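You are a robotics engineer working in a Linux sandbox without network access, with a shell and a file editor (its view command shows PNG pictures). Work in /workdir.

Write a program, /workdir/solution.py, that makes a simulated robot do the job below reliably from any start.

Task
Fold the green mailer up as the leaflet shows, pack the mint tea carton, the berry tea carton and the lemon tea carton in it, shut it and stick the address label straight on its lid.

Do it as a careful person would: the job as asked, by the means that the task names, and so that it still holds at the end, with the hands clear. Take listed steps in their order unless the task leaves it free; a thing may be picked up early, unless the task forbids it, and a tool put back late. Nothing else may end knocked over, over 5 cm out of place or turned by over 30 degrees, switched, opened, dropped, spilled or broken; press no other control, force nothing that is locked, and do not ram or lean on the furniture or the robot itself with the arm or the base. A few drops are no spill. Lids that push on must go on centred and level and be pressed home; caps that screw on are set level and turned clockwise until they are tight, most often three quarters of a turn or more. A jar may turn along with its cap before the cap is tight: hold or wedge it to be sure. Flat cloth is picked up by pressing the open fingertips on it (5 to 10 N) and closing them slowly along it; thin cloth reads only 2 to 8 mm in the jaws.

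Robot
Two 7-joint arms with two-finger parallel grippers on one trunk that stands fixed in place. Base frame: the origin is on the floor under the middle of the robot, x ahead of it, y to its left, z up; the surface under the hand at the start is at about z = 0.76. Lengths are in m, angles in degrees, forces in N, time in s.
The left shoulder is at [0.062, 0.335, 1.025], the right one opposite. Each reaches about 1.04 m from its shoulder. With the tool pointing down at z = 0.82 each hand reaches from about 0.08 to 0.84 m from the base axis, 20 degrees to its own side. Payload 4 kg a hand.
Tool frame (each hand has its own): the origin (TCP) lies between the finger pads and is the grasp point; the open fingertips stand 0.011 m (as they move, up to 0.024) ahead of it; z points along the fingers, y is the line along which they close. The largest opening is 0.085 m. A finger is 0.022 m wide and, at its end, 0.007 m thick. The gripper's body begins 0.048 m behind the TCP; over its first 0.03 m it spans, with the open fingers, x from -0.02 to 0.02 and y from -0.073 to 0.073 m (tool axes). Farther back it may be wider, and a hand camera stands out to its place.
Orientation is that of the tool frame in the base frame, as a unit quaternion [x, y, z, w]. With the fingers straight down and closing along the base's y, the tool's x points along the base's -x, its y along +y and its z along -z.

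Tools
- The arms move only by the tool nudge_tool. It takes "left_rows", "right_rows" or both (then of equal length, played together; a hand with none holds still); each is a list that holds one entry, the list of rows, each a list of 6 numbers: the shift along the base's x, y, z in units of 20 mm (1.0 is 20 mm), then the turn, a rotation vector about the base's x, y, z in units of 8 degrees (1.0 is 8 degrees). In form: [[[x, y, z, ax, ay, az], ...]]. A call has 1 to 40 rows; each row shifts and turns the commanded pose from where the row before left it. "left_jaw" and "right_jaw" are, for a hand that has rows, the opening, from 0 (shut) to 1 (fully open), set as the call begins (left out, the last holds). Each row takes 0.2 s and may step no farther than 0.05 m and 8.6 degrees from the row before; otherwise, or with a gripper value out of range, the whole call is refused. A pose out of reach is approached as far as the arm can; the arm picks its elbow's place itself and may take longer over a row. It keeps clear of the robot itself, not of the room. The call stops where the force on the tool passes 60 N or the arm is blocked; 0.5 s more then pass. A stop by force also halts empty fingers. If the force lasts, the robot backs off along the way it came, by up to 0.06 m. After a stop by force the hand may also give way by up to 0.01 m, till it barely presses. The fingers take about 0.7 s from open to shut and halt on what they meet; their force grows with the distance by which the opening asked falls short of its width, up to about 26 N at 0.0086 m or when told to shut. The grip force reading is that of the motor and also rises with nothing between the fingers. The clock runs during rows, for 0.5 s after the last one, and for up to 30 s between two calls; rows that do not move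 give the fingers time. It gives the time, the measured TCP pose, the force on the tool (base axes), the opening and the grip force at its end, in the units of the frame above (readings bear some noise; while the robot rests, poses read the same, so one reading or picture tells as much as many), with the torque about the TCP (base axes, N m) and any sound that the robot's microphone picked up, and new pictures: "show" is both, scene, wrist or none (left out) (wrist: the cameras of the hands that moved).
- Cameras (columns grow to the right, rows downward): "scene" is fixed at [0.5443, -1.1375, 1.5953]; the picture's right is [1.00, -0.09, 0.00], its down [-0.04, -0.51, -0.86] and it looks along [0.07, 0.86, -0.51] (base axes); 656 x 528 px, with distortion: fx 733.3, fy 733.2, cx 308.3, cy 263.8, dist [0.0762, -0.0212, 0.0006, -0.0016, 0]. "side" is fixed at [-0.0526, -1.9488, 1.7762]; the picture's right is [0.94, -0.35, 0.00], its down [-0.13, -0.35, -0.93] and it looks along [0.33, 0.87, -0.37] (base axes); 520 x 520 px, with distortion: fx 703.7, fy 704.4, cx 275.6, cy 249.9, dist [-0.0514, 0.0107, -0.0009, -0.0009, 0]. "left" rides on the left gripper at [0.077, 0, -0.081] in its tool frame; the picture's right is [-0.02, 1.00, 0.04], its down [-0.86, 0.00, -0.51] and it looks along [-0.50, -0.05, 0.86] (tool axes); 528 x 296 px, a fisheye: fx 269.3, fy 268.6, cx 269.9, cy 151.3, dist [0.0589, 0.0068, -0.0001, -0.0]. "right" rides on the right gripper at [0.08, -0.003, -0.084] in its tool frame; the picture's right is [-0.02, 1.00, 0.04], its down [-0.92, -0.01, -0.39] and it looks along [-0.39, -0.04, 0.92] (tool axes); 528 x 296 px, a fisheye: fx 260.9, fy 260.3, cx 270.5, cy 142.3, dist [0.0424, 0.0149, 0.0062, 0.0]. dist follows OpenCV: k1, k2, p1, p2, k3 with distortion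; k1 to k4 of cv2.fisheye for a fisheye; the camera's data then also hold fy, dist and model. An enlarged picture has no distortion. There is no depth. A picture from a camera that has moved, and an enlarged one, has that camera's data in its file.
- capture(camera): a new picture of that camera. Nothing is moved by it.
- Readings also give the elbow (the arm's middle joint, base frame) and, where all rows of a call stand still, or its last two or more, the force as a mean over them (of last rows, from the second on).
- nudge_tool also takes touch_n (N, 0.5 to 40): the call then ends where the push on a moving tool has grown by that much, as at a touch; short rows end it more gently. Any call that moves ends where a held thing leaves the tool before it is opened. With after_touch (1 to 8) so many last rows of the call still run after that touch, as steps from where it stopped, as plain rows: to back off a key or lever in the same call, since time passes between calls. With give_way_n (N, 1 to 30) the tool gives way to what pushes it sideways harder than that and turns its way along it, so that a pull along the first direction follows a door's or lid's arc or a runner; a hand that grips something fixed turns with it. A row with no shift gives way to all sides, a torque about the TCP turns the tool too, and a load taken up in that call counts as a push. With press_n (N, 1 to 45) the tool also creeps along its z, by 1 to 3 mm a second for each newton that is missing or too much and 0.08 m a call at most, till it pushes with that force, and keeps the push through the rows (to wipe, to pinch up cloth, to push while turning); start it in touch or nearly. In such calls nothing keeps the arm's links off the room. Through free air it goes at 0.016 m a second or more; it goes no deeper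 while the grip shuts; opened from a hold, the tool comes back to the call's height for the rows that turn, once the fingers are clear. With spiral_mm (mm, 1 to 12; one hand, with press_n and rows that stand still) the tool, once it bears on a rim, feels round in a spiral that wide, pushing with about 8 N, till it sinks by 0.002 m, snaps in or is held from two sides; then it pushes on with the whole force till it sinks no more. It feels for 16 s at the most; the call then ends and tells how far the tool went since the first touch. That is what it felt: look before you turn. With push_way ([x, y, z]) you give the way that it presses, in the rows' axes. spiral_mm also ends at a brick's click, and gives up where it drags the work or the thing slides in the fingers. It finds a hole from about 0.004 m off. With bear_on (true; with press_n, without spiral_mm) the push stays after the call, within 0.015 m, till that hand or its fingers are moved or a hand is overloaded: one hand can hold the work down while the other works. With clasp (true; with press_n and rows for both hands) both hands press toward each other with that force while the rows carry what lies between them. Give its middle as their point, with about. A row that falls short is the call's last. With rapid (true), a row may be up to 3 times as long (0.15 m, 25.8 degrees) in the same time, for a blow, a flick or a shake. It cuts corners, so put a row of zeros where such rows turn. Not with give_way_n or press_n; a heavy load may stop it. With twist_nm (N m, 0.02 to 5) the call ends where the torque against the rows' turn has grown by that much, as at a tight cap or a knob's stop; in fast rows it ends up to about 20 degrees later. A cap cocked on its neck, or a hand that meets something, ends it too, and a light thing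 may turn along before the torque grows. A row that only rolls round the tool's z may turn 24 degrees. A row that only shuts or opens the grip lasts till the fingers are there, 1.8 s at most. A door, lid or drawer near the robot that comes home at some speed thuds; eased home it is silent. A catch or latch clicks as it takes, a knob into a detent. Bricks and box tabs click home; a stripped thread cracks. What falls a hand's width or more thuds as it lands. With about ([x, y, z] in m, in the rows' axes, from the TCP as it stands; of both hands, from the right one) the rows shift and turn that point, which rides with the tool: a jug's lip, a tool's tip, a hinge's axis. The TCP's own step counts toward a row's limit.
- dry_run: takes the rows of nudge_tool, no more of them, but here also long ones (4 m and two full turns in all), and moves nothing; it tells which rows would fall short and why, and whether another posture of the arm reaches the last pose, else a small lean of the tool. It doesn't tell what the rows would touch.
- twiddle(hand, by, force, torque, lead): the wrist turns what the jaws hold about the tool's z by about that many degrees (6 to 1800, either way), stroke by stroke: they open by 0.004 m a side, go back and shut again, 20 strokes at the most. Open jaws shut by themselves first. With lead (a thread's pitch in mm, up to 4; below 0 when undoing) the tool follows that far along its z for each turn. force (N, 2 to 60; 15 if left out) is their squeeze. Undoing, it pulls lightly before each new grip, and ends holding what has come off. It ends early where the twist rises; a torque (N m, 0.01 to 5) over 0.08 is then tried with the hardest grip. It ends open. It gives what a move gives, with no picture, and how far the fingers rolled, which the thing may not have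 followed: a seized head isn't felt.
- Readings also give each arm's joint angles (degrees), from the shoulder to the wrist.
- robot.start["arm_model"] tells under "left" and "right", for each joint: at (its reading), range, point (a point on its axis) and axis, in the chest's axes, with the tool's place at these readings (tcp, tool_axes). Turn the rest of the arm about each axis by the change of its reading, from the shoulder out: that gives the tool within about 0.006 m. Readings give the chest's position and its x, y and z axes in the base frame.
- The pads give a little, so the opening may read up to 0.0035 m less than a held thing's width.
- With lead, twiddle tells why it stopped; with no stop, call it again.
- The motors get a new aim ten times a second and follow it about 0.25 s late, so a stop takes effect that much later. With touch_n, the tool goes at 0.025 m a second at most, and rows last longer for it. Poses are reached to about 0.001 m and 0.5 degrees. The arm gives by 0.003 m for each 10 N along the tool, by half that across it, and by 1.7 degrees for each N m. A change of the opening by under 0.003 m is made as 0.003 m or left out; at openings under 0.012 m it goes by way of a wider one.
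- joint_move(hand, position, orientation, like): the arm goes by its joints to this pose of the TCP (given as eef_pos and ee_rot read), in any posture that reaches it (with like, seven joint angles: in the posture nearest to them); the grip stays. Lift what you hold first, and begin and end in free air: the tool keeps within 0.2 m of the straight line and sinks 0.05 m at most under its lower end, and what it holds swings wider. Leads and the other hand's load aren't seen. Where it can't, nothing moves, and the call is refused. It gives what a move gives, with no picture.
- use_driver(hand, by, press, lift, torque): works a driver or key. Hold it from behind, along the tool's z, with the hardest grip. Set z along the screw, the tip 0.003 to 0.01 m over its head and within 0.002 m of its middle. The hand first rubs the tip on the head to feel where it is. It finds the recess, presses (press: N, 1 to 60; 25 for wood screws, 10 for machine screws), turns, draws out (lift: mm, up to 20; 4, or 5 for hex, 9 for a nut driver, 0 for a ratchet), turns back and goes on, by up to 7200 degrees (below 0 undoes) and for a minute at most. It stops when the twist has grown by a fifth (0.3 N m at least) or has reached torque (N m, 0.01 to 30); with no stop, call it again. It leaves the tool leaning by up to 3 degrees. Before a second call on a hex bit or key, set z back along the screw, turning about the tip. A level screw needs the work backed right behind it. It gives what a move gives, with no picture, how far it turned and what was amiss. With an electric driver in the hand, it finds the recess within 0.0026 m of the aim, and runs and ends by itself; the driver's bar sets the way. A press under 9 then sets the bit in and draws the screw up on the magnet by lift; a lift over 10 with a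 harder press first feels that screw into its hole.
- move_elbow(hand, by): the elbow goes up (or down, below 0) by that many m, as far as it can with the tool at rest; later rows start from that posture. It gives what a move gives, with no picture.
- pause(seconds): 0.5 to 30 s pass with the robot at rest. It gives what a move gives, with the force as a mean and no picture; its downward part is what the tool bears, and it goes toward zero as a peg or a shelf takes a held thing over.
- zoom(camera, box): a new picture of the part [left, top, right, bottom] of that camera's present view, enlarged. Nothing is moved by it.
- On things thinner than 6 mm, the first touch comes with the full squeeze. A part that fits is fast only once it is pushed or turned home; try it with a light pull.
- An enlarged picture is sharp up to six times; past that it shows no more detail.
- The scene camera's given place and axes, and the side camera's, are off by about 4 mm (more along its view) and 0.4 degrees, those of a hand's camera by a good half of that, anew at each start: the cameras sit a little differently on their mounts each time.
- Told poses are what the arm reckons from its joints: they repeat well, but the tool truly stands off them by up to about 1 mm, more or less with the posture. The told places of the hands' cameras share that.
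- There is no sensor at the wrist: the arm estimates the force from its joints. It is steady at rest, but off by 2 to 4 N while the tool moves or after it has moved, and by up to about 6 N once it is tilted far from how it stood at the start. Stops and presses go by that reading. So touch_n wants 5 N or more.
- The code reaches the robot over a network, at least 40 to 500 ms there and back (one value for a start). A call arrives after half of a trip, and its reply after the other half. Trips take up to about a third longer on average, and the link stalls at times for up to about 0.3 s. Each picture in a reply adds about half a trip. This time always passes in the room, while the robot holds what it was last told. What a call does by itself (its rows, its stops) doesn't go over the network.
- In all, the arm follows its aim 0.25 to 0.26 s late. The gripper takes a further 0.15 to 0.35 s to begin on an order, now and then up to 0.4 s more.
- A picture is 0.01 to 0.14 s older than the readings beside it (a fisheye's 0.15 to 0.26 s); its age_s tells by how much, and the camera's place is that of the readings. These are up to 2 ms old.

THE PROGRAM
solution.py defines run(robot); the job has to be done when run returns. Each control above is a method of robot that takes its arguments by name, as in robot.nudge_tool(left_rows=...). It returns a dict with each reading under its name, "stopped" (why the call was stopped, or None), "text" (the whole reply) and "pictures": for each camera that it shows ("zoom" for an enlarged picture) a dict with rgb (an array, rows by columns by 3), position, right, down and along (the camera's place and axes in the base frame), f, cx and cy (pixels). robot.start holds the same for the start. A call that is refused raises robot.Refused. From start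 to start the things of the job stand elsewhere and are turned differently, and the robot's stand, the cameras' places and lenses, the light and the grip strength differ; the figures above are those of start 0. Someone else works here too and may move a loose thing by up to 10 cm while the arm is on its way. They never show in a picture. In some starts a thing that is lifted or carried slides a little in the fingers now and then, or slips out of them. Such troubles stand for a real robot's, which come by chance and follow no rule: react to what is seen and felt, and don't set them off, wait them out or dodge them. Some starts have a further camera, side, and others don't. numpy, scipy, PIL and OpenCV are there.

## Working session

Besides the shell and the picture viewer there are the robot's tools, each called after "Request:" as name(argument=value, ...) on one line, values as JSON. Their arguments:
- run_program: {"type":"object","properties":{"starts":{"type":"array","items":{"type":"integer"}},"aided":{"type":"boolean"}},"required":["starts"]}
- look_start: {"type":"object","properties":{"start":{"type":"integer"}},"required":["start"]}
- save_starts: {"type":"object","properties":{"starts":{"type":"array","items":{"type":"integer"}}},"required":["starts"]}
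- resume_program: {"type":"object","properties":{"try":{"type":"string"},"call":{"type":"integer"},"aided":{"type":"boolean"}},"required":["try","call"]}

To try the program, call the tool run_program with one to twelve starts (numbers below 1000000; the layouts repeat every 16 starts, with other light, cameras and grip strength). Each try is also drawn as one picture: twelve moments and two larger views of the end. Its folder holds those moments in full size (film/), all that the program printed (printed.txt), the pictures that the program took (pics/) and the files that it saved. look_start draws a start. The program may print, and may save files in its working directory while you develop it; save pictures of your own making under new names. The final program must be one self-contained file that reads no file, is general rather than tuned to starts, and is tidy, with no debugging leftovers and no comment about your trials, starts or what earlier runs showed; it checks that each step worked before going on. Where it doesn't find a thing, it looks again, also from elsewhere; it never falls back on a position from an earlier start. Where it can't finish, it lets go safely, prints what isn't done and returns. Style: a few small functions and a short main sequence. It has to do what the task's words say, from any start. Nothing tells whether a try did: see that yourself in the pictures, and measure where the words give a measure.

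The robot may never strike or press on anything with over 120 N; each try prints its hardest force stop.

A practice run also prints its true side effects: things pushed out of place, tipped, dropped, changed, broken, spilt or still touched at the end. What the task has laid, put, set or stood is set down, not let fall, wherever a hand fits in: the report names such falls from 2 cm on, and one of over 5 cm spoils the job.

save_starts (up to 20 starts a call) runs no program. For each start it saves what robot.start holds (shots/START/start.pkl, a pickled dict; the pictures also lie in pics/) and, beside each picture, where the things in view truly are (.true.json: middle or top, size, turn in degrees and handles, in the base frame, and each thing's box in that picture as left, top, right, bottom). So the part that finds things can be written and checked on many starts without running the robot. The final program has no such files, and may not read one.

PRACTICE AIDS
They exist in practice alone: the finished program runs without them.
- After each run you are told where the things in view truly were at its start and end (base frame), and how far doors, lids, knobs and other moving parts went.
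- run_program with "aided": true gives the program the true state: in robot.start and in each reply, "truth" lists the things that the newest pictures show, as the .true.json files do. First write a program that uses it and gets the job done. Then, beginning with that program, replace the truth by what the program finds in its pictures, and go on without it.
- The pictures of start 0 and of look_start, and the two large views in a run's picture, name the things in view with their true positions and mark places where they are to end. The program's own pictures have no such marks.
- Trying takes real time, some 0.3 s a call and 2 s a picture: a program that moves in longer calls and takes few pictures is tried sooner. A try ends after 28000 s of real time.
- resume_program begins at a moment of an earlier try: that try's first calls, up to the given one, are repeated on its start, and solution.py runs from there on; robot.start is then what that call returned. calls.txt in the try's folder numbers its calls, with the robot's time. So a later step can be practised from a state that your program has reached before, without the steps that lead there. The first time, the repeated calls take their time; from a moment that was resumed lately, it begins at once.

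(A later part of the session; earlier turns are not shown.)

Request:
run_program(starts=[80001,80003,80004,80005,80006,80007,80008,80009,80011,80013,80014,80015])

```text
start 80001: the program ran to its end; ended at 1056 s after 421 calls; force stops 0; side effects: none; picture: runs/098_start80001/film.png
truly, at the start (base frame, m): green mailer middle [0.479, -0.114, 0.761], turned -84.0 degrees; mint tea carton middle [0.442, 0.25, 0.775], turned 92.0 degrees; green mailer inside top [0.483, -0.113, 0.763], turned -84.0 degrees; berry tea carton middle [0.613, 0.233, 0.775], turned -106.0 degrees; lemon tea carton middle [0.518, 0.243, 0.775], turned 93.0 degrees; address label middle [0.4, -0.415, 0.835], turned -115.0 degrees; tea carton board middle [0.529, 0.239, 0.764], turned 94.0 degrees; green mailer right outer wall middle [0.49, -0.236, 0.761], turned to -0.0 degrees (shut 90.0, open 0.0); green mailer right wall top middle [0.494, -0.273, 0.761], turned to 0.0 degrees (shut 90.0, open 0.0); green mailer left inner wall middle [0.46, 0.082, 0.761], turned to 0.0 degrees (shut 90.0, open 0.0); green mailer right inner wall middle [0.498, -0.309, 0.761], turned to 0.0 degrees (shut 90.0, open 0.0); green mailer right front ear middle [0.403, -0.23, 0.761], turned to -0.0 degrees (shut 90.0, open 0.0); green mailer right back ear middle [0.575, -0.214, 0.761], turned to 0.0 degrees (shut 90.0, open 0.0); water jug middle [0.645, 0.452, 0.865], turned 124.0 degrees; green mailer left wall top middle [0.463, 0.045, 0.761], turned to 0.0 degrees (shut 90.0, open 0.0); label feeder middle [0.444, -0.435, 0.797], turned -115.0 degrees
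truly, at the end (base frame, m): green mailer middle [0.576, 0.0, 0.761], turned -91.0 degrees; mint tea carton middle [0.585, -0.003, 0.771], turned -1.0 degrees; green mailer inside top [0.58, 0.0, 0.763], turned -91.0 degrees; berry tea carton middle [0.583, -0.002, 0.787], turned 179.0 degrees; lemon tea carton middle [0.579, -0.002, 0.803], turned -1.0 degrees; address label middle [0.577, -0.018, 0.829], turned -90.0 degrees; green mailer right wall top middle [0.575, -0.085, 0.83], turned to 84.0 degrees (shut 90.0, open 0.0); green mailer left wall top middle [0.577, 0.085, 0.83], turned to 83.8 degrees (shut 90.0, open 0.0); green mailer right lid wing middle [0.577, -0.078, 0.802], turned to 88.1 degrees (shut 90.0, open 0.0); green mailer right outer wall middle [0.575, -0.088, 0.795], turned to 89.7 degrees (shut 90.0, open 0.0); green mailer left lid wing middle [0.579, 0.078, 0.802], turned to 89.1 degrees (shut 90.0, open 0.0); green mailer right inner wall middle [0.575, -0.082, 0.796], turned to 96.3 degrees (shut 90.0, open 0.0); green mailer left outer wall middle [0.577, 0.089, 0.795], turned to 89.6 degrees (shut 90.0, open 0.0); green mailer right front ear middle [0.545, -0.085, 0.794], turned to 89.5 degrees (shut 90.0, open 0.0); green mailer left front ear middle [0.547, 0.086, 0.794], turned to 89.5 degrees (shut 90.0, open 0.0); green mailer left inner wall middle [0.577, 0.082, 0.797], turned to 95.6 degrees (shut 90.0, open 0.0)
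truly, parts that move: green mailer right outer wall turns from 90 (shut) to 0 (open) degrees: -0 at the start, -0 to 89.7 on the way, 89.7 at the end; green mailer right wall top turns from 90 (shut) to 0 (open) degrees: 0 at the start, 0 to 98.1 on the way, 84 at the end; green mailer left inner wall turns from 90 (shut) to 0 (open) degrees: 0 at the start, 0 to 109.6 on the way, 95.6 at the end; green mailer right inner wall turns from 90 (shut) to 0 (open) degrees: 0 at the start, 0 to 99.7 on the way, 96.3 at the end; green mailer right front ear turns from 90 (shut) to 0 (open) degrees: -0 at the start, -17.5 to 150.5 on the way, 89.5 at the end; green mailer right back ear turns from 90 (shut) to 0 (open) degrees: 0 at the start, -5.2 to 152.8 on the way, 89.5 at the end; green mailer left wall top turns from 90 (shut) to 0 (open) degrees: 0 at the start, 0 to 96.4 on the way, 83.8 at the end; green mailer back wall turns from 90 (shut) to 0 (open) degrees: -0 at the start, -0 to 137.2 on the way, 91 at the end
The mailer is folded, packed, shut and labelled.

start 80003: the program ran to its end; ended at 1190 s after 494 calls; force stops 0; side effects: none; picture: runs/098_start80003/film.png
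truly, at the start (base frame, m): green mailer middle [0.606, 0.152, 0.763], turned -126.0 degrees; mint tea carton middle [0.66, 0.441, 0.778], turned -76.0 degrees; green mailer inside top [0.609, 0.15, 0.765], turned -126.0 degrees; berry tea carton middle [0.504, 0.409, 0.778], turned -69.0 degrees; lemon tea carton middle [0.596, 0.42, 0.778], turned -79.0 degrees; address label middle [0.506, -0.268, 0.837], turned -110.0 degrees; tea carton board middle [0.584, 0.421, 0.766], turned -82.0 degrees; green mailer right inner wall middle [0.492, -0.007, 0.763], turned to 0.0 degrees (shut 90.0, open 0.0); green mailer left front ear middle [0.599, 0.291, 0.763], turned to -0.0 degrees (shut 90.0, open 0.0); green mailer right wall top middle [0.513, 0.022, 0.763], turned to 0.0 degrees (shut 90.0, open 0.0); green mailer right front ear middle [0.472, 0.114, 0.763], turned to -0.0 degrees (shut 90.0, open 0.0); green mailer right outer wall middle [0.535, 0.053, 0.763], turned to -0.0 degrees (shut 90.0, open 0.0); green mailer front wall middle [0.535, 0.204, 0.763], turned to 0.0 degrees (shut 90.0, open 0.0); green mailer left wall top middle [0.699, 0.282, 0.763], turned to 0.0 degrees (shut 90.0, open 0.0); green mailer left outer wall middle [0.677, 0.252, 0.763], turned to -0.0 degrees (shut 90.0, open 0.0); green mailer left inner wall middle [0.721, 0.312, 0.763], turned to 0.0 degrees (shut 90.0, open 0.0)
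truly, at the end (base frame, m): green mailer middle [0.575, 0.004, 0.763], turned -90.0 degrees; mint tea carton middle [0.584, 0.0, 0.773], turned 180.0 degrees; green mailer inside top [0.579, 0.004, 0.765], turned -90.0 degrees; berry tea carton middle [0.584, -0.001, 0.79], turned 179.0 degrees; lemon tea carton middle [0.581, 0.0, 0.807], turned 0.0 degrees; address label middle [0.574, -0.017, 0.831], turned -92.0 degrees; green mailer right wall top middle [0.574, -0.081, 0.832], turned to 81.4 degrees (shut 90.0, open 0.0); green mailer left wall top middle [0.575, 0.089, 0.832], turned to 82.3 degrees (shut 90.0, open 0.0); green mailer right lid wing middle [0.576, -0.073, 0.804], turned to 89.1 degrees (shut 90.0, open 0.0); green mailer right outer wall middle [0.574, -0.085, 0.798], turned to 89.7 degrees (shut 90.0, open 0.0); green mailer left lid wing middle [0.577, 0.081, 0.804], turned to 89.1 degrees (shut 90.0, open 0.0); green mailer right inner wall middle [0.574, -0.077, 0.799], turned to 98.0 degrees (shut 90.0, open 0.0); green mailer left outer wall middle [0.575, 0.092, 0.798], turned to 89.6 degrees (shut 90.0, open 0.0); green mailer right front ear middle [0.544, -0.081, 0.796], turned to 89.5 degrees (shut 90.0, open 0.0); green mailer left front ear middle [0.545, 0.089, 0.796], turned to 89.5 degrees (shut 90.0, open 0.0); green mailer left inner wall middle [0.575, 0.085, 0.799], turned to 97.1 degrees (shut 90.0, open 0.0)
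truly, parts that move: green mailer right inner wall turns from 90 (shut) to 0 (open) degrees: 0 at the start, 0 to 106.7 on the way, 98 at the end; green mailer left front ear turns from 90 (shut) to 0 (open) degrees: -0 at the start, -14.3 to 150.2 on the way, 89.5 at the end; green mailer right wall top turns from 90 (shut) to 0 (open) degrees: 0 at the start, 0 to 98.1 on the way, 81.4 at the end; green mailer right front ear turns from 90 (shut) to 0 (open) degrees: -0 at the start, -14.3 to 149.1 on the way, 89.5 at the end; green mailer right outer wall turns from 90 (shut) to 0 (open) degrees: -0 at the start, -0 to 89.9 on the way, 89.7 at the end; green mailer front wall turns from 90 (shut) to 0 (open) degrees: 0 at the start, 0 to 141.9 on the way, 89.3 at the end; green mailer left wall top turns from 90 (shut) to 0 (open) degrees: 0 at the start, 0 to 94.6 on the way, 82.3 at the end; green mailer left outer wall turns from 90 (shut) to 0 (open) degrees: -0 at the start, -0.5 to 90.4 on the way, 89.6 at the end
The mailer is folded, packed, shut and labelled.

start 80004: the program ran to its end; ended at 996 s after 419 calls; force stops 0; side effects: none; picture: runs/098_start80004/film.png
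truly, at the start (base frame, m): green mailer middle [0.508, -0.014, 0.769], turned -87.0 degrees; mint tea carton middle [0.686, 0.309, 0.784], turned -83.0 degrees; green mailer inside top [0.512, -0.014, 0.77], turned -87.0 degrees; berry tea carton middle [0.533, 0.317, 0.784], turned 121.0 degrees; lemon tea carton middle [0.619, 0.327, 0.784], turned 86.0 degrees; address label middle [0.482, -0.356, 0.843], turned -75.0 degrees; green mailer right outer wall middle [0.514, -0.137, 0.769], turned to -0.0 degrees (shut 90.0, open 0.0); green mailer right wall top middle [0.516, -0.174, 0.769], turned to 0.0 degrees (shut 90.0, open 0.0); green mailer right inner wall middle [0.517, -0.211, 0.769], turned to 0.0 degrees (shut 90.0, open 0.0); green mailer right back ear middle [0.6, -0.119, 0.769], turned to 0.0 degrees (shut 90.0, open 0.0); green mailer right front ear middle [0.427, -0.127, 0.769], turned to -0.0 degrees (shut 90.0, open 0.0); green mailer back wall middle [0.596, -0.01, 0.769], turned to -0.0 degrees (shut 90.0, open 0.0); green mailer front wall middle [0.421, -0.018, 0.769], turned to 0.0 degrees (shut 90.0, open 0.0); label feeder middle [0.528, -0.343, 0.805], turned -75.0 degrees; green mailer right lid wing middle [0.687, -0.109, 0.769], turned to 0.0 degrees (shut 90.0, open 0.0); green mailer lid middle [0.683, -0.007, 0.769], turned to -0.0 degrees (shut 90.0, open 0.0)
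truly, at the end (base frame, m): green mailer middle [0.574, 0.003, 0.769], turned -91.0 degrees; mint tea carton middle [0.587, 0.0, 0.779], turned 179.0 degrees; green mailer inside top [0.578, 0.003, 0.77], turned -91.0 degrees; berry tea carton middle [0.584, 0.0, 0.797], turned -1.0 degrees; lemon tea carton middle [0.582, 0.001, 0.815], turned -1.0 degrees; address label middle [0.576, -0.02, 0.836], turned -88.0 degrees; green mailer right wall top middle [0.573, -0.082, 0.837], turned to 84.2 degrees (shut 90.0, open 0.0); green mailer left wall top middle [0.576, 0.088, 0.837], turned to 81.6 degrees (shut 90.0, open 0.0); green mailer right lid wing middle [0.575, -0.075, 0.809], turned to 88.1 degrees (shut 90.0, open 0.0); green mailer left lid wing middle [0.577, 0.08, 0.809], turned to 89.1 degrees (shut 90.0, open 0.0); green mailer right outer wall middle [0.573, -0.086, 0.803], turned to 89.7 degrees (shut 90.0, open 0.0); green mailer left outer wall middle [0.576, 0.091, 0.803], turned to 89.7 degrees (shut 90.0, open 0.0); green mailer right inner wall middle [0.573, -0.079, 0.804], turned to 96.2 degrees (shut 90.0, open 0.0); green mailer right front ear middle [0.542, -0.082, 0.802], turned to 89.5 degrees (shut 90.0, open 0.0); green mailer left front ear middle [0.545, 0.089, 0.802], turned to 89.5 degrees (shut 90.0, open 0.0); green mailer left inner wall middle [0.576, 0.084, 0.804], turned to 97.8 degrees (shut 90.0, open 0.0)
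truly, parts that move: green mailer right outer wall turns from 90 (shut) to 0 (open) degrees: -0 at the start, -0 to 89.7 on the way, 89.7 at the end; green mailer right wall top turns from 90 (shut) to 0 (open) degrees: 0 at the start, 0 to 98 on the way, 84.2 at the end; green mailer right inner wall turns from 90 (shut) to 0 (open) degrees: 0 at the start, 0 to 100.3 on the way, 96.2 at the end; green mailer right back ear turns from 90 (shut) to 0 (open) degrees: 0 at the start, -6.6 to 152.5 on the way, 89.5 at the end; green mailer right front ear turns from 90 (shut) to 0 (open) degrees: -0 at the start, -16.2 to 151.2 on the way, 89.5 at the end; green mailer back wall turns from 90 (shut) to 0 (open) degrees: -0 at the start, -0.2 to 138 on the way, 91 at the end; green mailer front wall turns from 90 (shut) to 0 (open) degrees: 0 at the start, 0 to 142.4 on the way, 89.3 at the end; green mailer right lid wing turns from 90 (shut) to 0 (open) degrees: 0 at the start, -1.2 to 91.1 on the way, 88.1 at the end
The mailer is folded, packed, shut and labelled.

start 80005: the program ran to its end; ended at 978 s after 423 calls; force stops 0; side effects: none; picture: runs/098_start80005/film.png
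truly, at the start (base frame, m): green mailer middle [0.551, 0.02, 0.77], turned -120.0 degrees; mint tea carton middle [0.57, 0.39, 0.784], turned 27.0 degrees; green mailer inside top [0.555, 0.018, 0.771], turned -120.0 degrees; berry tea carton middle [0.658, 0.421, 0.784], turned -57.0 degrees; lemon tea carton middle [0.492, 0.357, 0.784], turned -70.0 degrees; address label middle [0.539, -0.262, 0.843], turned -123.0 degrees; green mailer right front ear middle [0.422, -0.031, 0.77], turned to -0.0 degrees (shut 90.0, open 0.0); green mailer right outer wall middle [0.49, -0.086, 0.77], turned to -0.0 degrees (shut 90.0, open 0.0); green mailer right wall top middle [0.471, -0.118, 0.77], turned to 0.0 degrees (shut 90.0, open 0.0); green mailer right inner wall middle [0.452, -0.15, 0.77], turned to 0.0 degrees (shut 90.0, open 0.0); green mailer front wall middle [0.475, 0.064, 0.77], turned to 0.0 degrees (shut 90.0, open 0.0); green mailer right back ear middle [0.571, -0.118, 0.77], turned to 0.0 degrees (shut 90.0, open 0.0); green mailer back wall middle [0.627, -0.025, 0.77], turned to -0.0 degrees (shut 90.0, open 0.0); green mailer right lid wing middle [0.65, -0.156, 0.77], turned to 0.0 degrees (shut 90.0, open 0.0); green mailer left front ear middle [0.531, 0.157, 0.77], turned to -0.0 degrees (shut 90.0, open 0.0); green mailer left outer wall middle [0.613, 0.125, 0.77], turned to -0.0 degrees (shut 90.0, open 0.0)
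truly, at the end (base frame, m): green mailer middle [0.575, 0.002, 0.77], turned -91.0 degrees; mint tea carton middle [0.585, 0.002, 0.78], turned -1.0 degrees; green mailer inside top [0.579, 0.002, 0.771], turned -91.0 degrees; berry tea carton middle [0.583, 0.002, 0.798], turned 179.0 degrees; lemon tea carton middle [0.578, 0.003, 0.815], turned 179.0 degrees; address label middle [0.576, -0.018, 0.837], turned -90.0 degrees; green mailer right wall top middle [0.574, -0.083, 0.838], turned to 84.0 degrees (shut 90.0, open 0.0); green mailer left wall top middle [0.576, 0.087, 0.838], turned to 82.2 degrees (shut 90.0, open 0.0); green mailer right lid wing middle [0.576, -0.076, 0.81], turned to 88.1 degrees (shut 90.0, open 0.0); green mailer left lid wing middle [0.578, 0.08, 0.81], turned to 89.1 degrees (shut 90.0, open 0.0); green mailer right outer wall middle [0.574, -0.086, 0.804], turned to 89.7 degrees (shut 90.0, open 0.0); green mailer left outer wall middle [0.576, 0.091, 0.804], turned to 89.6 degrees (shut 90.0, open 0.0); green mailer right inner wall middle [0.574, -0.08, 0.805], turned to 96.3 degrees (shut 90.0, open 0.0); green mailer left front ear middle [0.546, 0.088, 0.802], turned to 89.5 degrees (shut 90.0, open 0.0); green mailer left inner wall middle [0.576, 0.084, 0.805], turned to 97.2 degrees (shut 90.0, open 0.0); green mailer right front ear middle [0.544, -0.082, 0.802], turned to 89.5 degrees (shut 90.0, open 0.0)
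truly, parts that move: green mailer right front ear turns from 90 (shut) to 0 (open) degrees: -0 at the start, -18.3 to 150.9 on the way, 89.5 at the end; green mailer right outer wall turns from 90 (shut) to 0 (open) degrees: -0 at the start, -0 to 89.8 on the way, 89.7 at the end; green mailer right wall top turns from 90 (shut) to 0 (open) degrees: 0 at the start, 0 to 98.1 on the way, 84 at the end; green mailer right inner wall turns from 90 (shut) to 0 (open) degrees: 0 at the start, 0 to 105.7 on the way, 96.3 at the end; green mailer front wall turns from 90 (shut) to 0 (open) degrees: 0 at the start, 0 to 143.2 on the way, 89.3 at the end; green mailer right back ear turns from 90 (shut) to 0 (open) degrees: 0 at the start, -7.2 to 153 on the way, 89.5 at the end; green mailer back wall turns from 90 (shut) to 0 (open) degrees: -0 at the start, -0 to 138.7 on the way, 91 at the end; green mailer right lid wing turns from 90 (shut) to 0 (open) degrees: 0 at the start, -1.1 to 90.8 on the way, 88.1 at the end
The mailer is folded, packed, shut and labelled.

start 80006: the program ran to its end; ended at 1086 s after 435 calls; force stops 0; side effects: none; picture: runs/098_start80006/film.png
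truly, at the start (base frame, m): green mailer middle [0.579, -0.112, 0.765], turned -135.0 degrees; mint tea carton middle [0.566, 0.239, 0.779], turned 5.0 degrees; green mailer inside top [0.582, -0.115, 0.766], turned -135.0 degrees; berry tea carton middle [0.557, 0.324, 0.779], turned -170.0 degrees; lemon tea carton middle [0.589, 0.159, 0.779], turned -149.0 degrees; address label middle [0.543, -0.449, 0.838], turned -77.0 degrees; tea carton board middle [0.578, 0.234, 0.767], turned 7.0 degrees; green mailer left front ear middle [0.594, 0.027, 0.765], turned to -0.0 degrees (shut 90.0, open 0.0); green mailer right front ear middle [0.441, -0.129, 0.765], turned to -0.0 degrees (shut 90.0, open 0.0); green mailer front wall middle [0.517, -0.05, 0.765], turned to 0.0 degrees (shut 90.0, open 0.0); green mailer right wall top middle [0.467, -0.226, 0.765], turned to 0.0 degrees (shut 90.0, open 0.0); green mailer right outer wall middle [0.493, -0.199, 0.765], turned to -0.0 degrees (shut 90.0, open 0.0); green mailer right inner wall middle [0.441, -0.252, 0.765], turned to 0.0 degrees (shut 90.0, open 0.0); green mailer left wall top middle [0.691, 0.002, 0.765], turned to 0.0 degrees (shut 90.0, open 0.0); green mailer left inner wall middle [0.717, 0.028, 0.765], turned to 0.0 degrees (shut 90.0, open 0.0); green mailer left outer wall middle [0.665, -0.024, 0.765], turned to -0.0 degrees (shut 90.0, open 0.0)
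truly, at the end (base frame, m): green mailer middle [0.58, -0.01, 0.765], turned -91.0 degrees; mint tea carton middle [0.578, -0.013, 0.774], turned 179.0 degrees; green mailer inside top [0.584, -0.01, 0.766], turned -91.0 degrees; berry tea carton middle [0.578, -0.013, 0.79], turned 0.0 degrees; lemon tea carton middle [0.576, -0.012, 0.806], turned 180.0 degrees; address label middle [0.578, -0.03, 0.832], turned -91.0 degrees; green mailer right wall top middle [0.578, -0.095, 0.833], turned to 83.4 degrees (shut 90.0, open 0.0); green mailer left wall top middle [0.581, 0.076, 0.833], turned to 81.2 degrees (shut 90.0, open 0.0); green mailer right lid wing middle [0.58, -0.087, 0.805], turned to 88.1 degrees (shut 90.0, open 0.0); green mailer left lid wing middle [0.583, 0.068, 0.805], turned to 89.1 degrees (shut 90.0, open 0.0); green mailer right outer wall middle [0.578, -0.098, 0.799], turned to 89.7 degrees (shut 90.0, open 0.0); green mailer left outer wall middle [0.581, 0.079, 0.799], turned to 89.7 degrees (shut 90.0, open 0.0); green mailer right inner wall middle [0.578, -0.091, 0.8], turned to 96.9 degrees (shut 90.0, open 0.0); green mailer left front ear middle [0.551, 0.076, 0.797], turned to 89.5 degrees (shut 90.0, open 0.0); green mailer left inner wall middle [0.581, 0.072, 0.8], turned to 98.1 degrees (shut 90.0, open 0.0); green mailer right front ear middle [0.548, -0.094, 0.797], turned to 89.5 degrees (shut 90.0, open 0.0)
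truly, parts that move: green mailer left front ear turns from 90 (shut) to 0 (open) degrees: -0 at the start, -13.9 to 150 on the way, 89.5 at the end; green mailer right front ear turns from 90 (shut) to 0 (open) degrees: -0 at the start, -13.9 to 149.4 on the way, 89.5 at the end; green mailer front wall turns from 90 (shut) to 0 (open) degrees: 0 at the start, 0 to 141.7 on the way, 89.3 at the end; green mailer right wall top turns from 90 (shut) to 0 (open) degrees: 0 at the start, 0 to 98.1 on the way, 83.4 at the end; green mailer right outer wall turns from 90 (shut) to 0 (open) degrees: -0 at the start, -0 to 89.8 on the way, 89.7 at the end; green mailer right inner wall turns from 90 (shut) to 0 (open) degrees: 0 at the start, 0 to 100.5 on the way, 96.9 at the end; green mailer left wall top turns from 90 (shut) to 0 (open) degrees: 0 at the start, 0 to 93.6 on the way, 81.2 at the end; green mailer left inner wall turns from 90 (shut) to 0 (open) degrees: 0 at the start, 0 to 107.5 on the way, 98.1 at the end
The mailer is folded, packed, shut and labelled.

start 80007: the program ran to its end; ended at 968 s after 418 calls; force stops 0; side effects: none; picture: runs/098_start80007/film.png
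truly, at the start (base frame, m): green mailer middle [0.474, 0.017, 0.753], turned -82.0 degrees; mint tea carton middle [0.5, 0.342, 0.768], turned 167.0 degrees; green mailer inside top [0.478, 0.017, 0.755], turned -82.0 degrees; berry tea carton middle [0.405, 0.372, 0.768], turned 99.0 degrees; lemon tea carton middle [0.583, 0.36, 0.768], turned 84.0 degrees; address label middle [0.474, -0.358, 0.827], turned -99.0 degrees; green mailer right wall top middle [0.496, -0.142, 0.753], turned to 0.0 degrees (shut 90.0, open 0.0); green mailer right outer wall middle [0.491, -0.105, 0.753], turned to -0.0 degrees (shut 90.0, open 0.0); green mailer right back ear middle [0.575, -0.079, 0.753], turned to 0.0 degrees (shut 90.0, open 0.0); green mailer right inner wall middle [0.501, -0.178, 0.753], turned to 0.0 degrees (shut 90.0, open 0.0); green mailer right front ear middle [0.404, -0.103, 0.753], turned to -0.0 degrees (shut 90.0, open 0.0); water jug middle [0.575, 0.565, 0.857], turned 149.0 degrees; green mailer right lid wing middle [0.661, -0.06, 0.753], turned to 0.0 degrees (shut 90.0, open 0.0); green mailer back wall middle [0.562, 0.029, 0.753], turned to -0.0 degrees (shut 90.0, open 0.0); tea carton board middle [0.494, 0.364, 0.756], turned -85.0 degrees; green mailer front wall middle [0.388, 0.005, 0.753], turned to 0.0 degrees (shut 90.0, open 0.0)
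truly, at the end (base frame, m): green mailer middle [0.578, 0.001, 0.753], turned -91.0 degrees; mint tea carton middle [0.585, 0.002, 0.763], turned -1.0 degrees; green mailer inside top [0.582, 0.001, 0.755], turned -91.0 degrees; berry tea carton middle [0.583, 0.002, 0.78], turned -1.0 degrees; lemon tea carton middle [0.581, 0.003, 0.796], turned -1.0 degrees; address label middle [0.578, -0.018, 0.821], turned -92.0 degrees; green mailer right wall top middle [0.577, -0.084, 0.822], turned to 84.1 degrees (shut 90.0, open 0.0); green mailer left wall top middle [0.579, 0.086, 0.822], turned to 83.0 degrees (shut 90.0, open 0.0); green mailer right lid wing middle [0.579, -0.077, 0.794], turned to 88.1 degrees (shut 90.0, open 0.0); green mailer left lid wing middle [0.581, 0.078, 0.794], turned to 89.1 degrees (shut 90.0, open 0.0); green mailer right outer wall middle [0.577, -0.088, 0.788], turned to 89.7 degrees (shut 90.0, open 0.0); green mailer left outer wall middle [0.579, 0.089, 0.788], turned to 89.6 degrees (shut 90.0, open 0.0); green mailer right inner wall middle [0.577, -0.081, 0.789], turned to 96.3 degrees (shut 90.0, open 0.0); green mailer left front ear middle [0.549, 0.086, 0.786], turned to 89.5 degrees (shut 90.0, open 0.0); green mailer right front ear middle [0.546, -0.084, 0.786], turned to 89.5 degrees (shut 90.0, open 0.0); green mailer left inner wall middle [0.579, 0.082, 0.789], turned to 96.4 degrees (shut 90.0, open 0.0)
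truly, parts that move: green mailer right wall top turns from 90 (shut) to 0 (open) degrees: 0 at the start, 0 to 98.1 on the way, 84.1 at the end; green mailer right outer wall turns from 90 (shut) to 0 (open) degrees: -0 at the start, -0 to 89.7 on the way, 89.7 at the end; green mailer right back ear turns from 90 (shut) to 0 (open) degrees: 0 at the start, -7.6 to 152.7 on the way, 89.5 at the end; green mailer right inner wall turns from 90 (shut) to 0 (open) degrees: 0 at the start, 0 to 100.3 on the way, 96.3 at the end; green mailer right front ear turns from 90 (shut) to 0 (open) degrees: -0 at the start, -17.7 to 151.2 on the way, 89.5 at the end; green mailer right lid wing turns from 90 (shut) to 0 (open) degrees: 0 at the start, -1.7 to 92 on the way, 88.1 at the end; green mailer back wall turns from 90 (shut) to 0 (open) degrees: -0 at the start, -0 to 138.6 on the way, 91 at the end; green mailer front wall turns from 90 (shut) to 0 (open) degrees: 0 at the start, 0 to 142.9 on the way, 89.3 at the end
The mailer is folded, packed, shut and labelled.

start 80008: the program ran to its end; ended at 1165 s after 431 calls; force stops 0; side effects: none; picture: runs/098_start80008/film.png
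truly, at the start (base frame, m): green mailer middle [0.482, 0.087, 0.763], turned -123.0 degrees; mint tea carton middle [0.355, 0.358, 0.779], turned 136.0 degrees; green mailer inside top [0.485, 0.085, 0.764], turned -123.0 degrees; berry tea carton middle [0.413, 0.391, 0.779], turned 123.0 degrees; lemon tea carton middle [0.5, 0.378, 0.779], turned 114.0 degrees; address label middle [0.445, -0.289, 0.837], turned -76.0 degrees; water jug middle [0.613, 0.638, 0.866], turned 112.0 degrees; kettle lid middle [0.814, 0.539, 0.976], turned to -0.0 degrees (shut 0.0, open 82.0); tea carton board middle [0.429, 0.377, 0.766], turned -75.0 degrees; kettle middle [0.792, 0.557, 0.875], turned 143.0 degrees; green mailer right outer wall middle [0.416, -0.016, 0.763], turned to -0.0 degrees (shut 90.0, open 0.0); green mailer right front ear middle [0.35, 0.042, 0.763], turned to -0.0 degrees (shut 90.0, open 0.0); green mailer right wall top middle [0.396, -0.047, 0.763], turned to 0.0 degrees (shut 90.0, open 0.0); green mailer right inner wall middle [0.376, -0.078, 0.763], turned to 0.0 degrees (shut 90.0, open 0.0); green mailer right back ear middle [0.496, -0.051, 0.763], turned to 0.0 degrees (shut 90.0, open 0.0); green mailer front wall middle [0.408, 0.134, 0.763], turned to 0.0 degrees (shut 90.0, open 0.0)
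truly, at the end (base frame, m): green mailer middle [0.574, 0.003, 0.763], turned -91.0 degrees; mint tea carton middle [0.582, 0.002, 0.773], turned -1.0 degrees; green mailer inside top [0.578, 0.003, 0.764], turned -91.0 degrees; berry tea carton middle [0.58, 0.003, 0.792], turned 0.0 degrees; lemon tea carton middle [0.576, 0.003, 0.81], turned 0.0 degrees; address label middle [0.574, -0.016, 0.83], turned -91.0 degrees; green mailer right wall top middle [0.574, -0.082, 0.831], turned to 85.7 degrees (shut 90.0, open 0.0); green mailer left wall top middle [0.575, 0.088, 0.831], turned to 84.6 degrees (shut 90.0, open 0.0); green mailer right lid wing middle [0.575, -0.075, 0.803], turned to 88.1 degrees (shut 90.0, open 0.0); green mailer right outer wall middle [0.574, -0.085, 0.797], turned to 89.7 degrees (shut 90.0, open 0.0); green mailer left lid wing middle [0.577, 0.081, 0.804], turned to 89.1 degrees (shut 90.0, open 0.0); green mailer right inner wall middle [0.574, -0.079, 0.798], turned to 94.6 degrees (shut 90.0, open 0.0); green mailer right front ear middle [0.543, -0.082, 0.796], turned to 89.5 degrees (shut 90.0, open 0.0); green mailer left outer wall middle [0.575, 0.092, 0.797], turned to 89.6 degrees (shut 90.0, open 0.0); green mailer left front ear middle [0.545, 0.089, 0.796], turned to 89.5 degrees (shut 90.0, open 0.0); green mailer left inner wall middle [0.575, 0.085, 0.798], turned to 94.8 degrees (shut 90.0, open 0.0)
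truly, parts that move: kettle lid turns from 0 (shut) to 82 (open) degrees: -0 at the start, -0 to -0 on the way, -0 at the end; green mailer right outer wall turns from 90 (shut) to 0 (open) degrees: -0 at the start, -0 to 90 on the way, 89.7 at the end; green mailer right front ear turns from 90 (shut) to 0 (open) degrees: -0 at the start, -16.5 to 150.2 on the way, 89.5 at the end; green mailer right wall top turns from 90 (shut) to 0 (open) degrees: 0 at the start, 0 to 98 on the way, 85.7 at the end; green mailer right inner wall turns from 90 (shut) to 0 (open) degrees: 0 at the start, 0 to 100.6 on the way, 94.6 at the end; green mailer right back ear turns from 90 (shut) to 0 (open) degrees: 0 at the start, -6.9 to 152.8 on the way, 89.5 at the end; green mailer front wall turns from 90 (shut) to 0 (open) degrees: 0 at the start, 0 to 142.5 on the way, 89.3 at the end; green mailer left outer wall turns from 90 (shut) to 0 (open) degrees: -0 at the start, -0 to 90.4 on the way, 89.6 at the end
The mailer is folded, packed, shut and labelled.

start 80009: the program ran to its end; ended at 1035 s after 461 calls; force stops 0; side effects: none; picture: runs/098_start80009/film.png
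truly, at the start (base frame, m): green mailer middle [0.594, 0.012, 0.754], turned 30.0 degrees; mint tea carton middle [0.478, 0.366, 0.768], turned 85.0 degrees; green mailer inside top [0.592, 0.015, 0.755], turned 30.0 degrees; berry tea carton middle [0.545, 0.351, 0.768], turned 82.0 degrees; lemon tea carton middle [0.643, 0.338, 0.768], turned -81.0 degrees; address label middle [0.528, -0.276, 0.828], turned -93.0 degrees; tea carton board middle [0.561, 0.352, 0.756], turned -99.0 degrees; green mailer left inner wall middle [0.424, -0.087, 0.754], turned to 0.0 degrees (shut 90.0, open 0.0); green mailer tuck flap middle [0.464, 0.234, 0.754], turned to 0.0 degrees (shut 90.0, open 0.0); green mailer left wall top middle [0.456, -0.069, 0.754], turned to 0.0 degrees (shut 90.0, open 0.0); green mailer left outer wall middle [0.488, -0.05, 0.754], turned to -0.0 degrees (shut 90.0, open 0.0); green mailer left back ear middle [0.456, 0.032, 0.754], turned to 0.0 degrees (shut 90.0, open 0.0); green mailer right lid wing middle [0.594, 0.214, 0.754], turned to 0.0 degrees (shut 90.0, open 0.0); green mailer left lid wing middle [0.418, 0.111, 0.754], turned to 0.0 degrees (shut 90.0, open 0.0); green mailer left front ear middle [0.544, -0.118, 0.754], turned to -0.0 degrees (shut 90.0, open 0.0); green mailer lid middle [0.506, 0.163, 0.754], turned to -0.0 degrees (shut 90.0, open 0.0)
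truly, at the end (base frame, m): green mailer middle [0.575, 0.002, 0.754], turned -91.0 degrees; mint tea carton middle [0.572, 0.002, 0.763], turned -1.0 degrees; green mailer inside top [0.579, 0.002, 0.755], turned -91.0 degrees; berry tea carton middle [0.573, 0.003, 0.779], turned -1.0 degrees; lemon tea carton middle [0.574, 0.002, 0.795], turned 179.0 degrees; address label middle [0.575, -0.016, 0.821], turned -92.0 degrees; green mailer right wall top middle [0.574, -0.083, 0.822], turned to 85.0 degrees (shut 90.0, open 0.0); green mailer left wall top middle [0.576, 0.087, 0.822], turned to 83.9 degrees (shut 90.0, open 0.0); green mailer right lid wing middle [0.576, -0.076, 0.795], turned to 88.1 degrees (shut 90.0, open 0.0); green mailer left lid wing middle [0.578, 0.079, 0.795], turned to 89.1 degrees (shut 90.0, open 0.0); green mailer right outer wall middle [0.574, -0.087, 0.788], turned to 89.7 degrees (shut 90.0, open 0.0); green mailer left outer wall middle [0.576, 0.09, 0.788], turned to 89.6 degrees (shut 90.0, open 0.0); green mailer right inner wall middle [0.574, -0.08, 0.789], turned to 95.4 degrees (shut 90.0, open 0.0); green mailer right front ear middle [0.543, -0.083, 0.787], turned to 89.5 degrees (shut 90.0, open 0.0); green mailer left front ear middle [0.546, 0.087, 0.787], turned to 89.5 degrees (shut 90.0, open 0.0); green mailer left inner wall middle [0.576, 0.083, 0.789], turned to 95.5 degrees (shut 90.0, open 0.0)
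truly, parts that move: green mailer left inner wall turns from 90 (shut) to 0 (open) degrees: 0 at the start, 0 to 109.7 on the way, 95.5 at the end; green mailer tuck flap turns from 90 (shut) to 0 (open) degrees: 0 at the start, 0 to 106.9 on the way, 88.1 at the end; green mailer left wall top turns from 90 (shut) to 0 (open) degrees: 0 at the start, 0 to 96.2 on the way, 83.9 at the end; green mailer left outer wall turns from 90 (shut) to 0 (open) degrees: -0 at the start, -0 to 90.3 on the way, 89.6 at the end; green mailer left back ear turns from 90 (shut) to 0 (open) degrees: 0 at the start, -0.9 to 152.9 on the way, 89.5 at the end; green mailer right lid wing turns from 90 (shut) to 0 (open) degrees: 0 at the start, -1.6 to 91.9 on the way, 88.1 at the end; green mailer left lid wing turns from 90 (shut) to 0 (open) degrees: 0 at the start, -0.8 to 91 on the way, 89.1 at the end; green mailer left front ear turns from 90 (shut) to 0 (open) degrees: -0 at the start, -17.9 to 151.5 on the way, 89.5 at the end
The mailer is folded, packed, shut and labelled.

start 80011: the program ran to its end; ended at 1057 s after 418 calls; force stops 0; side effects: none; picture: runs/098_start80011/film.png
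truly, at the start (base frame, m): green mailer middle [0.439, 0.116, 0.763], turned -120.0 degrees; mint tea carton middle [0.348, 0.398, 0.777], turned 78.0 degrees; green mailer inside top [0.442, 0.114, 0.764], turned -120.0 degrees; berry tea carton middle [0.422, 0.415, 0.777], turned 97.0 degrees; lemon tea carton middle [0.489, 0.436, 0.777], turned 95.0 degrees; address label middle [0.388, -0.254, 0.836], turned -92.0 degrees; green mailer right outer wall middle [0.377, 0.011, 0.763], turned to -0.0 degrees (shut 90.0, open 0.0); green mailer right wall top middle [0.358, -0.022, 0.763], turned to 0.0 degrees (shut 90.0, open 0.0); tea carton board middle [0.422, 0.415, 0.765], turned -83.0 degrees; green mailer right inner wall middle [0.339, -0.053, 0.763], turned to 0.0 degrees (shut 90.0, open 0.0); green mailer right front ear middle [0.309, 0.066, 0.763], turned to -0.0 degrees (shut 90.0, open 0.0); green mailer right back ear middle [0.459, -0.021, 0.763], turned to 0.0 degrees (shut 90.0, open 0.0); green mailer front wall middle [0.363, 0.161, 0.763], turned to 0.0 degrees (shut 90.0, open 0.0); green mailer back wall middle [0.515, 0.072, 0.763], turned to -0.0 degrees (shut 90.0, open 0.0); green mailer right lid wing middle [0.538, -0.06, 0.763], turned to 0.0 degrees (shut 90.0, open 0.0); water jug middle [0.654, 0.652, 0.866], turned 157.0 degrees
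truly, at the end (base frame, m): green mailer middle [0.576, 0.0, 0.763], turned -91.0 degrees; mint tea carton middle [0.575, 0.0, 0.772], turned -1.0 degrees; green mailer inside top [0.58, 0.0, 0.764], turned -91.0 degrees; berry tea carton middle [0.576, 0.0, 0.788], turned -1.0 degrees; lemon tea carton middle [0.577, 0.0, 0.804], turned -1.0 degrees; address label middle [0.577, -0.019, 0.83], turned -89.0 degrees; green mailer right wall top middle [0.575, -0.085, 0.831], turned to 83.5 degrees (shut 90.0, open 0.0); green mailer left wall top middle [0.578, 0.085, 0.831], turned to 82.3 degrees (shut 90.0, open 0.0); green mailer right lid wing middle [0.577, -0.078, 0.803], turned to 88.1 degrees (shut 90.0, open 0.0); green mailer right outer wall middle [0.575, -0.089, 0.797], turned to 89.7 degrees (shut 90.0, open 0.0); green mailer right inner wall middle [0.575, -0.082, 0.798], turned to 96.9 degrees (shut 90.0, open 0.0); green mailer right front ear middle [0.545, -0.085, 0.795], turned to 89.5 degrees (shut 90.0, open 0.0); green mailer left lid wing middle [0.579, 0.077, 0.803], turned to 89.1 degrees (shut 90.0, open 0.0); green mailer left outer wall middle [0.578, 0.088, 0.797], turned to 89.6 degrees (shut 90.0, open 0.0); green mailer left front ear middle [0.547, 0.085, 0.795], turned to 89.5 degrees (shut 90.0, open 0.0); green mailer left inner wall middle [0.578, 0.081, 0.798], turned to 97.1 degrees (shut 90.0, open 0.0)
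truly, parts that move: green mailer right outer wall turns from 90 (shut) to 0 (open) degrees: -0 at the start, -0 to 89.8 on the way, 89.7 at the end; green mailer right wall top turns from 90 (shut) to 0 (open) degrees: 0 at the start, 0 to 98 on the way, 83.5 at the end; green mailer right inner wall turns from 90 (shut) to 0 (open) degrees: 0 at the start, 0 to 100.5 on the way, 96.9 at the end; green mailer right front ear turns from 90 (shut) to 0 (open) degrees: -0 at the start, -19.6 to 151.3 on the way, 89.5 at the end; green mailer right back ear turns from 90 (shut) to 0 (open) degrees: 0 at the start, -6.2 to 152.4 on the way, 89.5 at the end; green mailer front wall turns from 90 (shut) to 0 (open) degrees: 0 at the start, 0 to 143.6 on the way, 89.3 at the end; green mailer back wall turns from 90 (shut) to 0 (open) degrees: -0 at the start, -0 to 138 on the way, 91.1 at the end; green mailer right lid wing turns from 90 (shut) to 0 (open) degrees: 0 at the start, -1.5 to 90.8 on the way, 88.1 at the end
The mailer is folded, packed, shut and labelled.

start 80013: the program ran to its end; ended at 1114 s after 441 calls; force stops 0; side effects: none; picture: runs/098_start80013/film.png
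truly, at the start (base frame, m): green mailer middle [0.501, 0.053, 0.753], turned -137.0 degrees; mint tea carton middle [0.571, 0.385, 0.768], turned -148.0 degrees; green mailer inside top [0.503, 0.05, 0.754], turned -137.0 degrees; berry tea carton middle [0.478, 0.403, 0.768], turned -99.0 degrees; lemon tea carton middle [0.404, 0.407, 0.768], turned -129.0 degrees; address label middle [0.494, -0.385, 0.827], turned -51.0 degrees; tea carton board middle [0.486, 0.392, 0.756], turned -95.0 degrees; water jug middle [0.647, 0.623, 0.856], turned 173.0 degrees; green mailer right back ear middle [0.479, -0.084, 0.753], turned to 0.0 degrees (shut 90.0, open 0.0); green mailer right outer wall middle [0.411, -0.03, 0.753], turned to -0.0 degrees (shut 90.0, open 0.0); green mailer right wall top middle [0.383, -0.055, 0.753], turned to 0.0 degrees (shut 90.0, open 0.0); green mailer right inner wall middle [0.356, -0.08, 0.753], turned to 0.0 degrees (shut 90.0, open 0.0); green mailer right lid wing middle [0.544, -0.144, 0.753], turned to 0.0 degrees (shut 90.0, open 0.0); green mailer back wall middle [0.56, -0.012, 0.753], turned to -0.0 degrees (shut 90.0, open 0.0); green mailer right front ear middle [0.362, 0.043, 0.753], turned to -0.0 degrees (shut 90.0, open 0.0); green mailer lid middle [0.619, -0.075, 0.753], turned to -0.0 degrees (shut 90.0, open 0.0)
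truly, at the end (base frame, m): green mailer middle [0.574, 0.002, 0.753], turned -90.0 degrees; mint tea carton middle [0.573, 0.002, 0.763], turned 180.0 degrees; green mailer inside top [0.578, 0.002, 0.754], turned -90.0 degrees; berry tea carton middle [0.571, 0.003, 0.78], turned -179.0 degrees; lemon tea carton middle [0.565, 0.003, 0.797], turned -180.0 degrees; address label middle [0.576, -0.019, 0.82], turned -90.0 degrees; green mailer right wall top middle [0.574, -0.083, 0.821], turned to 85.3 degrees (shut 90.0, open 0.0); green mailer left wall top middle [0.575, 0.087, 0.821], turned to 85.1 degrees (shut 90.0, open 0.0); green mailer right lid wing middle [0.576, -0.076, 0.793], turned to 88.1 degrees (shut 90.0, open 0.0); green mailer right outer wall middle [0.574, -0.087, 0.787], turned to 89.7 degrees (shut 90.0, open 0.0); green mailer left lid wing middle [0.576, 0.079, 0.794], turned to 89.1 degrees (shut 90.0, open 0.0); green mailer left outer wall middle [0.575, 0.091, 0.787], turned to 89.6 degrees (shut 90.0, open 0.0); green mailer right inner wall middle [0.574, -0.08, 0.788], turned to 95.1 degrees (shut 90.0, open 0.0); green mailer right front ear middle [0.543, -0.083, 0.786], turned to 89.5 degrees (shut 90.0, open 0.0); green mailer left front ear middle [0.544, 0.087, 0.786], turned to 89.5 degrees (shut 90.0, open 0.0); green mailer left inner wall middle [0.575, 0.083, 0.788], turned to 94.3 degrees (shut 90.0, open 0.0)
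truly, parts that move: green mailer right back ear turns from 90 (shut) to 0 (open) degrees: 0 at the start, -6.4 to 152.9 on the way, 89.5 at the end; green mailer right outer wall turns from 90 (shut) to 0 (open) degrees: -0 at the start, -0 to 90 on the way, 89.7 at the end; green mailer right wall top turns from 90 (shut) to 0 (open) degrees: 0 at the start, 0 to 98 on the way, 85.3 at the end; green mailer right inner wall turns from 90 (shut) to 0 (open) degrees: 0 at the start, 0 to 106.8 on the way, 95.1 at the end; green mailer right lid wing turns from 90 (shut) to 0 (open) degrees: 0 at the start, -1.2 to 91.1 on the way, 88.1 at the end; green mailer back wall turns from 90 (shut) to 0 (open) degrees: -0 at the start, -0 to 138 on the way, 91 at the end; green mailer right front ear turns from 90 (shut) to 0 (open) degrees: -0 at the start, -18 to 149.7 on the way, 89.5 at the end; green mailer lid turns from 90 (shut) to 0 (open) degrees: -0 at the start, -48.4 to 91.5 on the way, 91.5 at the end
The mailer is folded, packed, shut and labelled.

start 80014: the program ran to its end; ended at 1064 s after 427 calls; force stops 0; side effects: none; picture: runs/098_start80014/film.png
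truly, at the start (base frame, m): green mailer middle [0.503, 0.05, 0.755], turned -107.0 degrees; mint tea carton middle [0.406, 0.409, 0.771], turned 162.0 degrees; green mailer inside top [0.507, 0.049, 0.757], turned -107.0 degrees; berry tea carton middle [0.387, 0.33, 0.771], turned 136.0 degrees; lemon tea carton middle [0.428, 0.482, 0.771], turned -15.0 degrees; address label middle [0.43, -0.241, 0.829], turned -102.0 degrees; water jug middle [0.568, 0.615, 0.859], turned 120.0 degrees; tea carton board middle [0.408, 0.402, 0.758], turned 158.0 degrees; green mailer right outer wall middle [0.467, -0.067, 0.755], turned to -0.0 degrees (shut 90.0, open 0.0); green mailer right wall top middle [0.456, -0.103, 0.755], turned to 0.0 degrees (shut 90.0, open 0.0); green mailer left inner wall middle [0.561, 0.238, 0.755], turned to 0.0 degrees (shut 90.0, open 0.0); green mailer right inner wall middle [0.445, -0.138, 0.755], turned to 0.0 degrees (shut 90.0, open 0.0); milk jug middle [0.731, 0.418, 0.804], turned -175.0 degrees; green mailer right front ear middle [0.388, -0.029, 0.755], turned to -0.0 degrees (shut 90.0, open 0.0); green mailer right back ear middle [0.554, -0.08, 0.755], turned to 0.0 degrees (shut 90.0, open 0.0); green mailer left wall top middle [0.55, 0.202, 0.755], turned to 0.0 degrees (shut 90.0, open 0.0)
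truly, at the end (base frame, m): green mailer middle [0.577, 0.002, 0.755], turned -91.0 degrees; mint tea carton middle [0.584, 0.002, 0.765], turned -2.0 degrees; green mailer inside top [0.581, 0.002, 0.757], turned -91.0 degrees; berry tea carton middle [0.583, 0.002, 0.783], turned -2.0 degrees; lemon tea carton middle [0.58, 0.003, 0.8], turned 178.0 degrees; address label middle [0.577, -0.018, 0.823], turned -90.0 degrees; green mailer right wall top middle [0.575, -0.083, 0.824], turned to 84.3 degrees (shut 90.0, open 0.0); green mailer left wall top middle [0.578, 0.088, 0.824], turned to 83.5 degrees (shut 90.0, open 0.0); green mailer right lid wing middle [0.577, -0.075, 0.796], turned to 88.3 degrees (shut 90.0, open 0.0); green mailer right outer wall middle [0.575, -0.086, 0.79], turned to 89.7 degrees (shut 90.0, open 0.0); green mailer left lid wing middle [0.58, 0.08, 0.796], turned to 89.1 degrees (shut 90.0, open 0.0); green mailer right inner wall middle [0.575, -0.079, 0.791], turned to 95.8 degrees (shut 90.0, open 0.0); green mailer right front ear middle [0.545, -0.082, 0.788], turned to 89.5 degrees (shut 90.0, open 0.0); green mailer left outer wall middle [0.578, 0.091, 0.79], turned to 89.6 degrees (shut 90.0, open 0.0); green mailer left front ear middle [0.548, 0.088, 0.788], turned to 89.5 degrees (shut 90.0, open 0.0); green mailer left inner wall middle [0.578, 0.084, 0.791], turned to 95.9 degrees (shut 90.0, open 0.0)
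truly, parts that move: green mailer right outer wall turns from 90 (shut) to 0 (open) degrees: -0 at the start, -0 to 89.7 on the way, 89.7 at the end; green mailer right wall top turns from 90 (shut) to 0 (open) degrees: 0 at the start, 0 to 98.1 on the way, 84.3 at the end; green mailer left inner wall turns from 90 (shut) to 0 (open) degrees: 0 at the start, 0 to 99.8 on the way, 95.9 at the end; green mailer right inner wall turns from 90 (shut) to 0 (open) degrees: 0 at the start, 0 to 99.8 on the way, 95.8 at the end; green mailer right front ear turns from 90 (shut) to 0 (open) degrees: -0 at the start, -18.3 to 149.5 on the way, 89.5 at the end; green mailer right back ear turns from 90 (shut) to 0 (open) degrees: 0 at the start, -6.8 to 153.4 on the way, 89.5 at the end; green mailer left wall top turns from 90 (shut) to 0 (open) degrees: 0 at the start, 0 to 96.9 on the way, 83.5 at the end; green mailer left outer wall turns from 90 (shut) to 0 (open) degrees: -0 at the start, -0 to 90.3 on the way, 89.6 at the end
The mailer is folded, packed, shut and labelled.

start 80015: the program ran to its end; ended at 1111 s after 422 calls; force stops 0; side effects: none; picture: runs/098_start80015/film.png
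truly, at the start (base frame, m): green mailer middle [0.549, 0.053, 0.762], turned -131.0 degrees; mint tea carton middle [0.605, 0.314, 0.777], turned 72.0 degrees; green mailer inside top [0.552, 0.051, 0.764], turned -131.0 degrees; berry tea carton middle [0.517, 0.301, 0.777], turned -119.0 degrees; lemon tea carton middle [0.678, 0.322, 0.777], turned 71.0 degrees; address label middle [0.449, -0.286, 0.836], turned -108.0 degrees; green mailer right wall top middle [0.444, -0.067, 0.762], turned to 0.0 degrees (shut 90.0, open 0.0); green mailer right inner wall middle [0.419, -0.095, 0.762], turned to 0.0 degrees (shut 90.0, open 0.0); green mailer right outer wall middle [0.468, -0.039, 0.762], turned to -0.0 degrees (shut 90.0, open 0.0); green mailer right back ear middle [0.542, -0.086, 0.762], turned to 0.0 degrees (shut 90.0, open 0.0); green mailer right front ear middle [0.412, 0.028, 0.762], turned to -0.0 degrees (shut 90.0, open 0.0); green mailer right lid wing middle [0.613, -0.138, 0.762], turned to 0.0 degrees (shut 90.0, open 0.0); green mailer back wall middle [0.615, -0.005, 0.762], turned to -0.0 degrees (shut 90.0, open 0.0); label feeder middle [0.495, -0.301, 0.798], turned -108.0 degrees; tea carton board middle [0.593, 0.317, 0.765], turned -87.0 degrees; green mailer front wall middle [0.483, 0.111, 0.762], turned to 0.0 degrees (shut 90.0, open 0.0)
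truly, at the end (base frame, m): green mailer middle [0.576, 0.003, 0.762], turned -90.0 degrees; mint tea carton middle [0.575, 0.001, 0.772], turned 1.0 degrees; green mailer inside top [0.58, 0.003, 0.764], turned -90.0 degrees; berry tea carton middle [0.574, 0.002, 0.788], turned 180.0 degrees; lemon tea carton middle [0.57, 0.002, 0.803], turned 0.0 degrees; address label middle [0.576, -0.019, 0.83], turned -90.0 degrees; green mailer right wall top middle [0.576, -0.083, 0.831], turned to 85.6 degrees (shut 90.0, open 0.0); green mailer left wall top middle [0.577, 0.088, 0.831], turned to 85.1 degrees (shut 90.0, open 0.0); green mailer right lid wing middle [0.578, -0.075, 0.803], turned to 88.1 degrees (shut 90.0, open 0.0); green mailer left lid wing middle [0.578, 0.08, 0.803], turned to 89.1 degrees (shut 90.0, open 0.0); green mailer right outer wall middle [0.576, -0.086, 0.797], turned to 89.7 degrees (shut 90.0, open 0.0); green mailer left outer wall middle [0.577, 0.091, 0.797], turned to 89.6 degrees (shut 90.0, open 0.0); green mailer right inner wall middle [0.576, -0.079, 0.797], turned to 94.8 degrees (shut 90.0, open 0.0); green mailer left front ear middle [0.546, 0.088, 0.795], turned to 89.5 degrees (shut 90.0, open 0.0); green mailer right front ear middle [0.545, -0.082, 0.795], turned to 89.5 degrees (shut 90.0, open 0.0); green mailer left inner wall middle [0.577, 0.084, 0.797], turned to 94.3 degrees (shut 90.0, open 0.0)
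truly, parts that move: green mailer right wall top turns from 90 (shut) to 0 (open) degrees: 0 at the start, 0 to 98.1 on the way, 85.6 at the end; green mailer right inner wall turns from 90 (shut) to 0 (open) degrees: 0 at the start, 0 to 106.9 on the way, 94.8 at the end; green mailer right outer wall turns from 90 (shut) to 0 (open) degrees: -0 at the start, -0 to 89.9 on the way, 89.7 at the end; green mailer right back ear turns from 90 (shut) to 0 (open) degrees: 0 at the start, -6.8 to 153.2 on the way, 89.5 at the end; green mailer right front ear turns from 90 (shut) to 0 (open) degrees: -0 at the start, -18 to 149.3 on the way, 89.5 at the end; green mailer right lid wing turns from 90 (shut) to 0 (open) degrees: 0 at the start, -1.9 to 92.6 on the way, 88.1 at the end; green mailer back wall turns from 90 (shut) to 0 (open) degrees: -0 at the start, -0 to 138.4 on the way, 91 at the end; green mailer front wall turns from 90 (shut) to 0 (open) degrees: 0 at the start, 0 to 143 on the way, 89.3 at the end
The mailer is folded, packed, shut and labelled.
```

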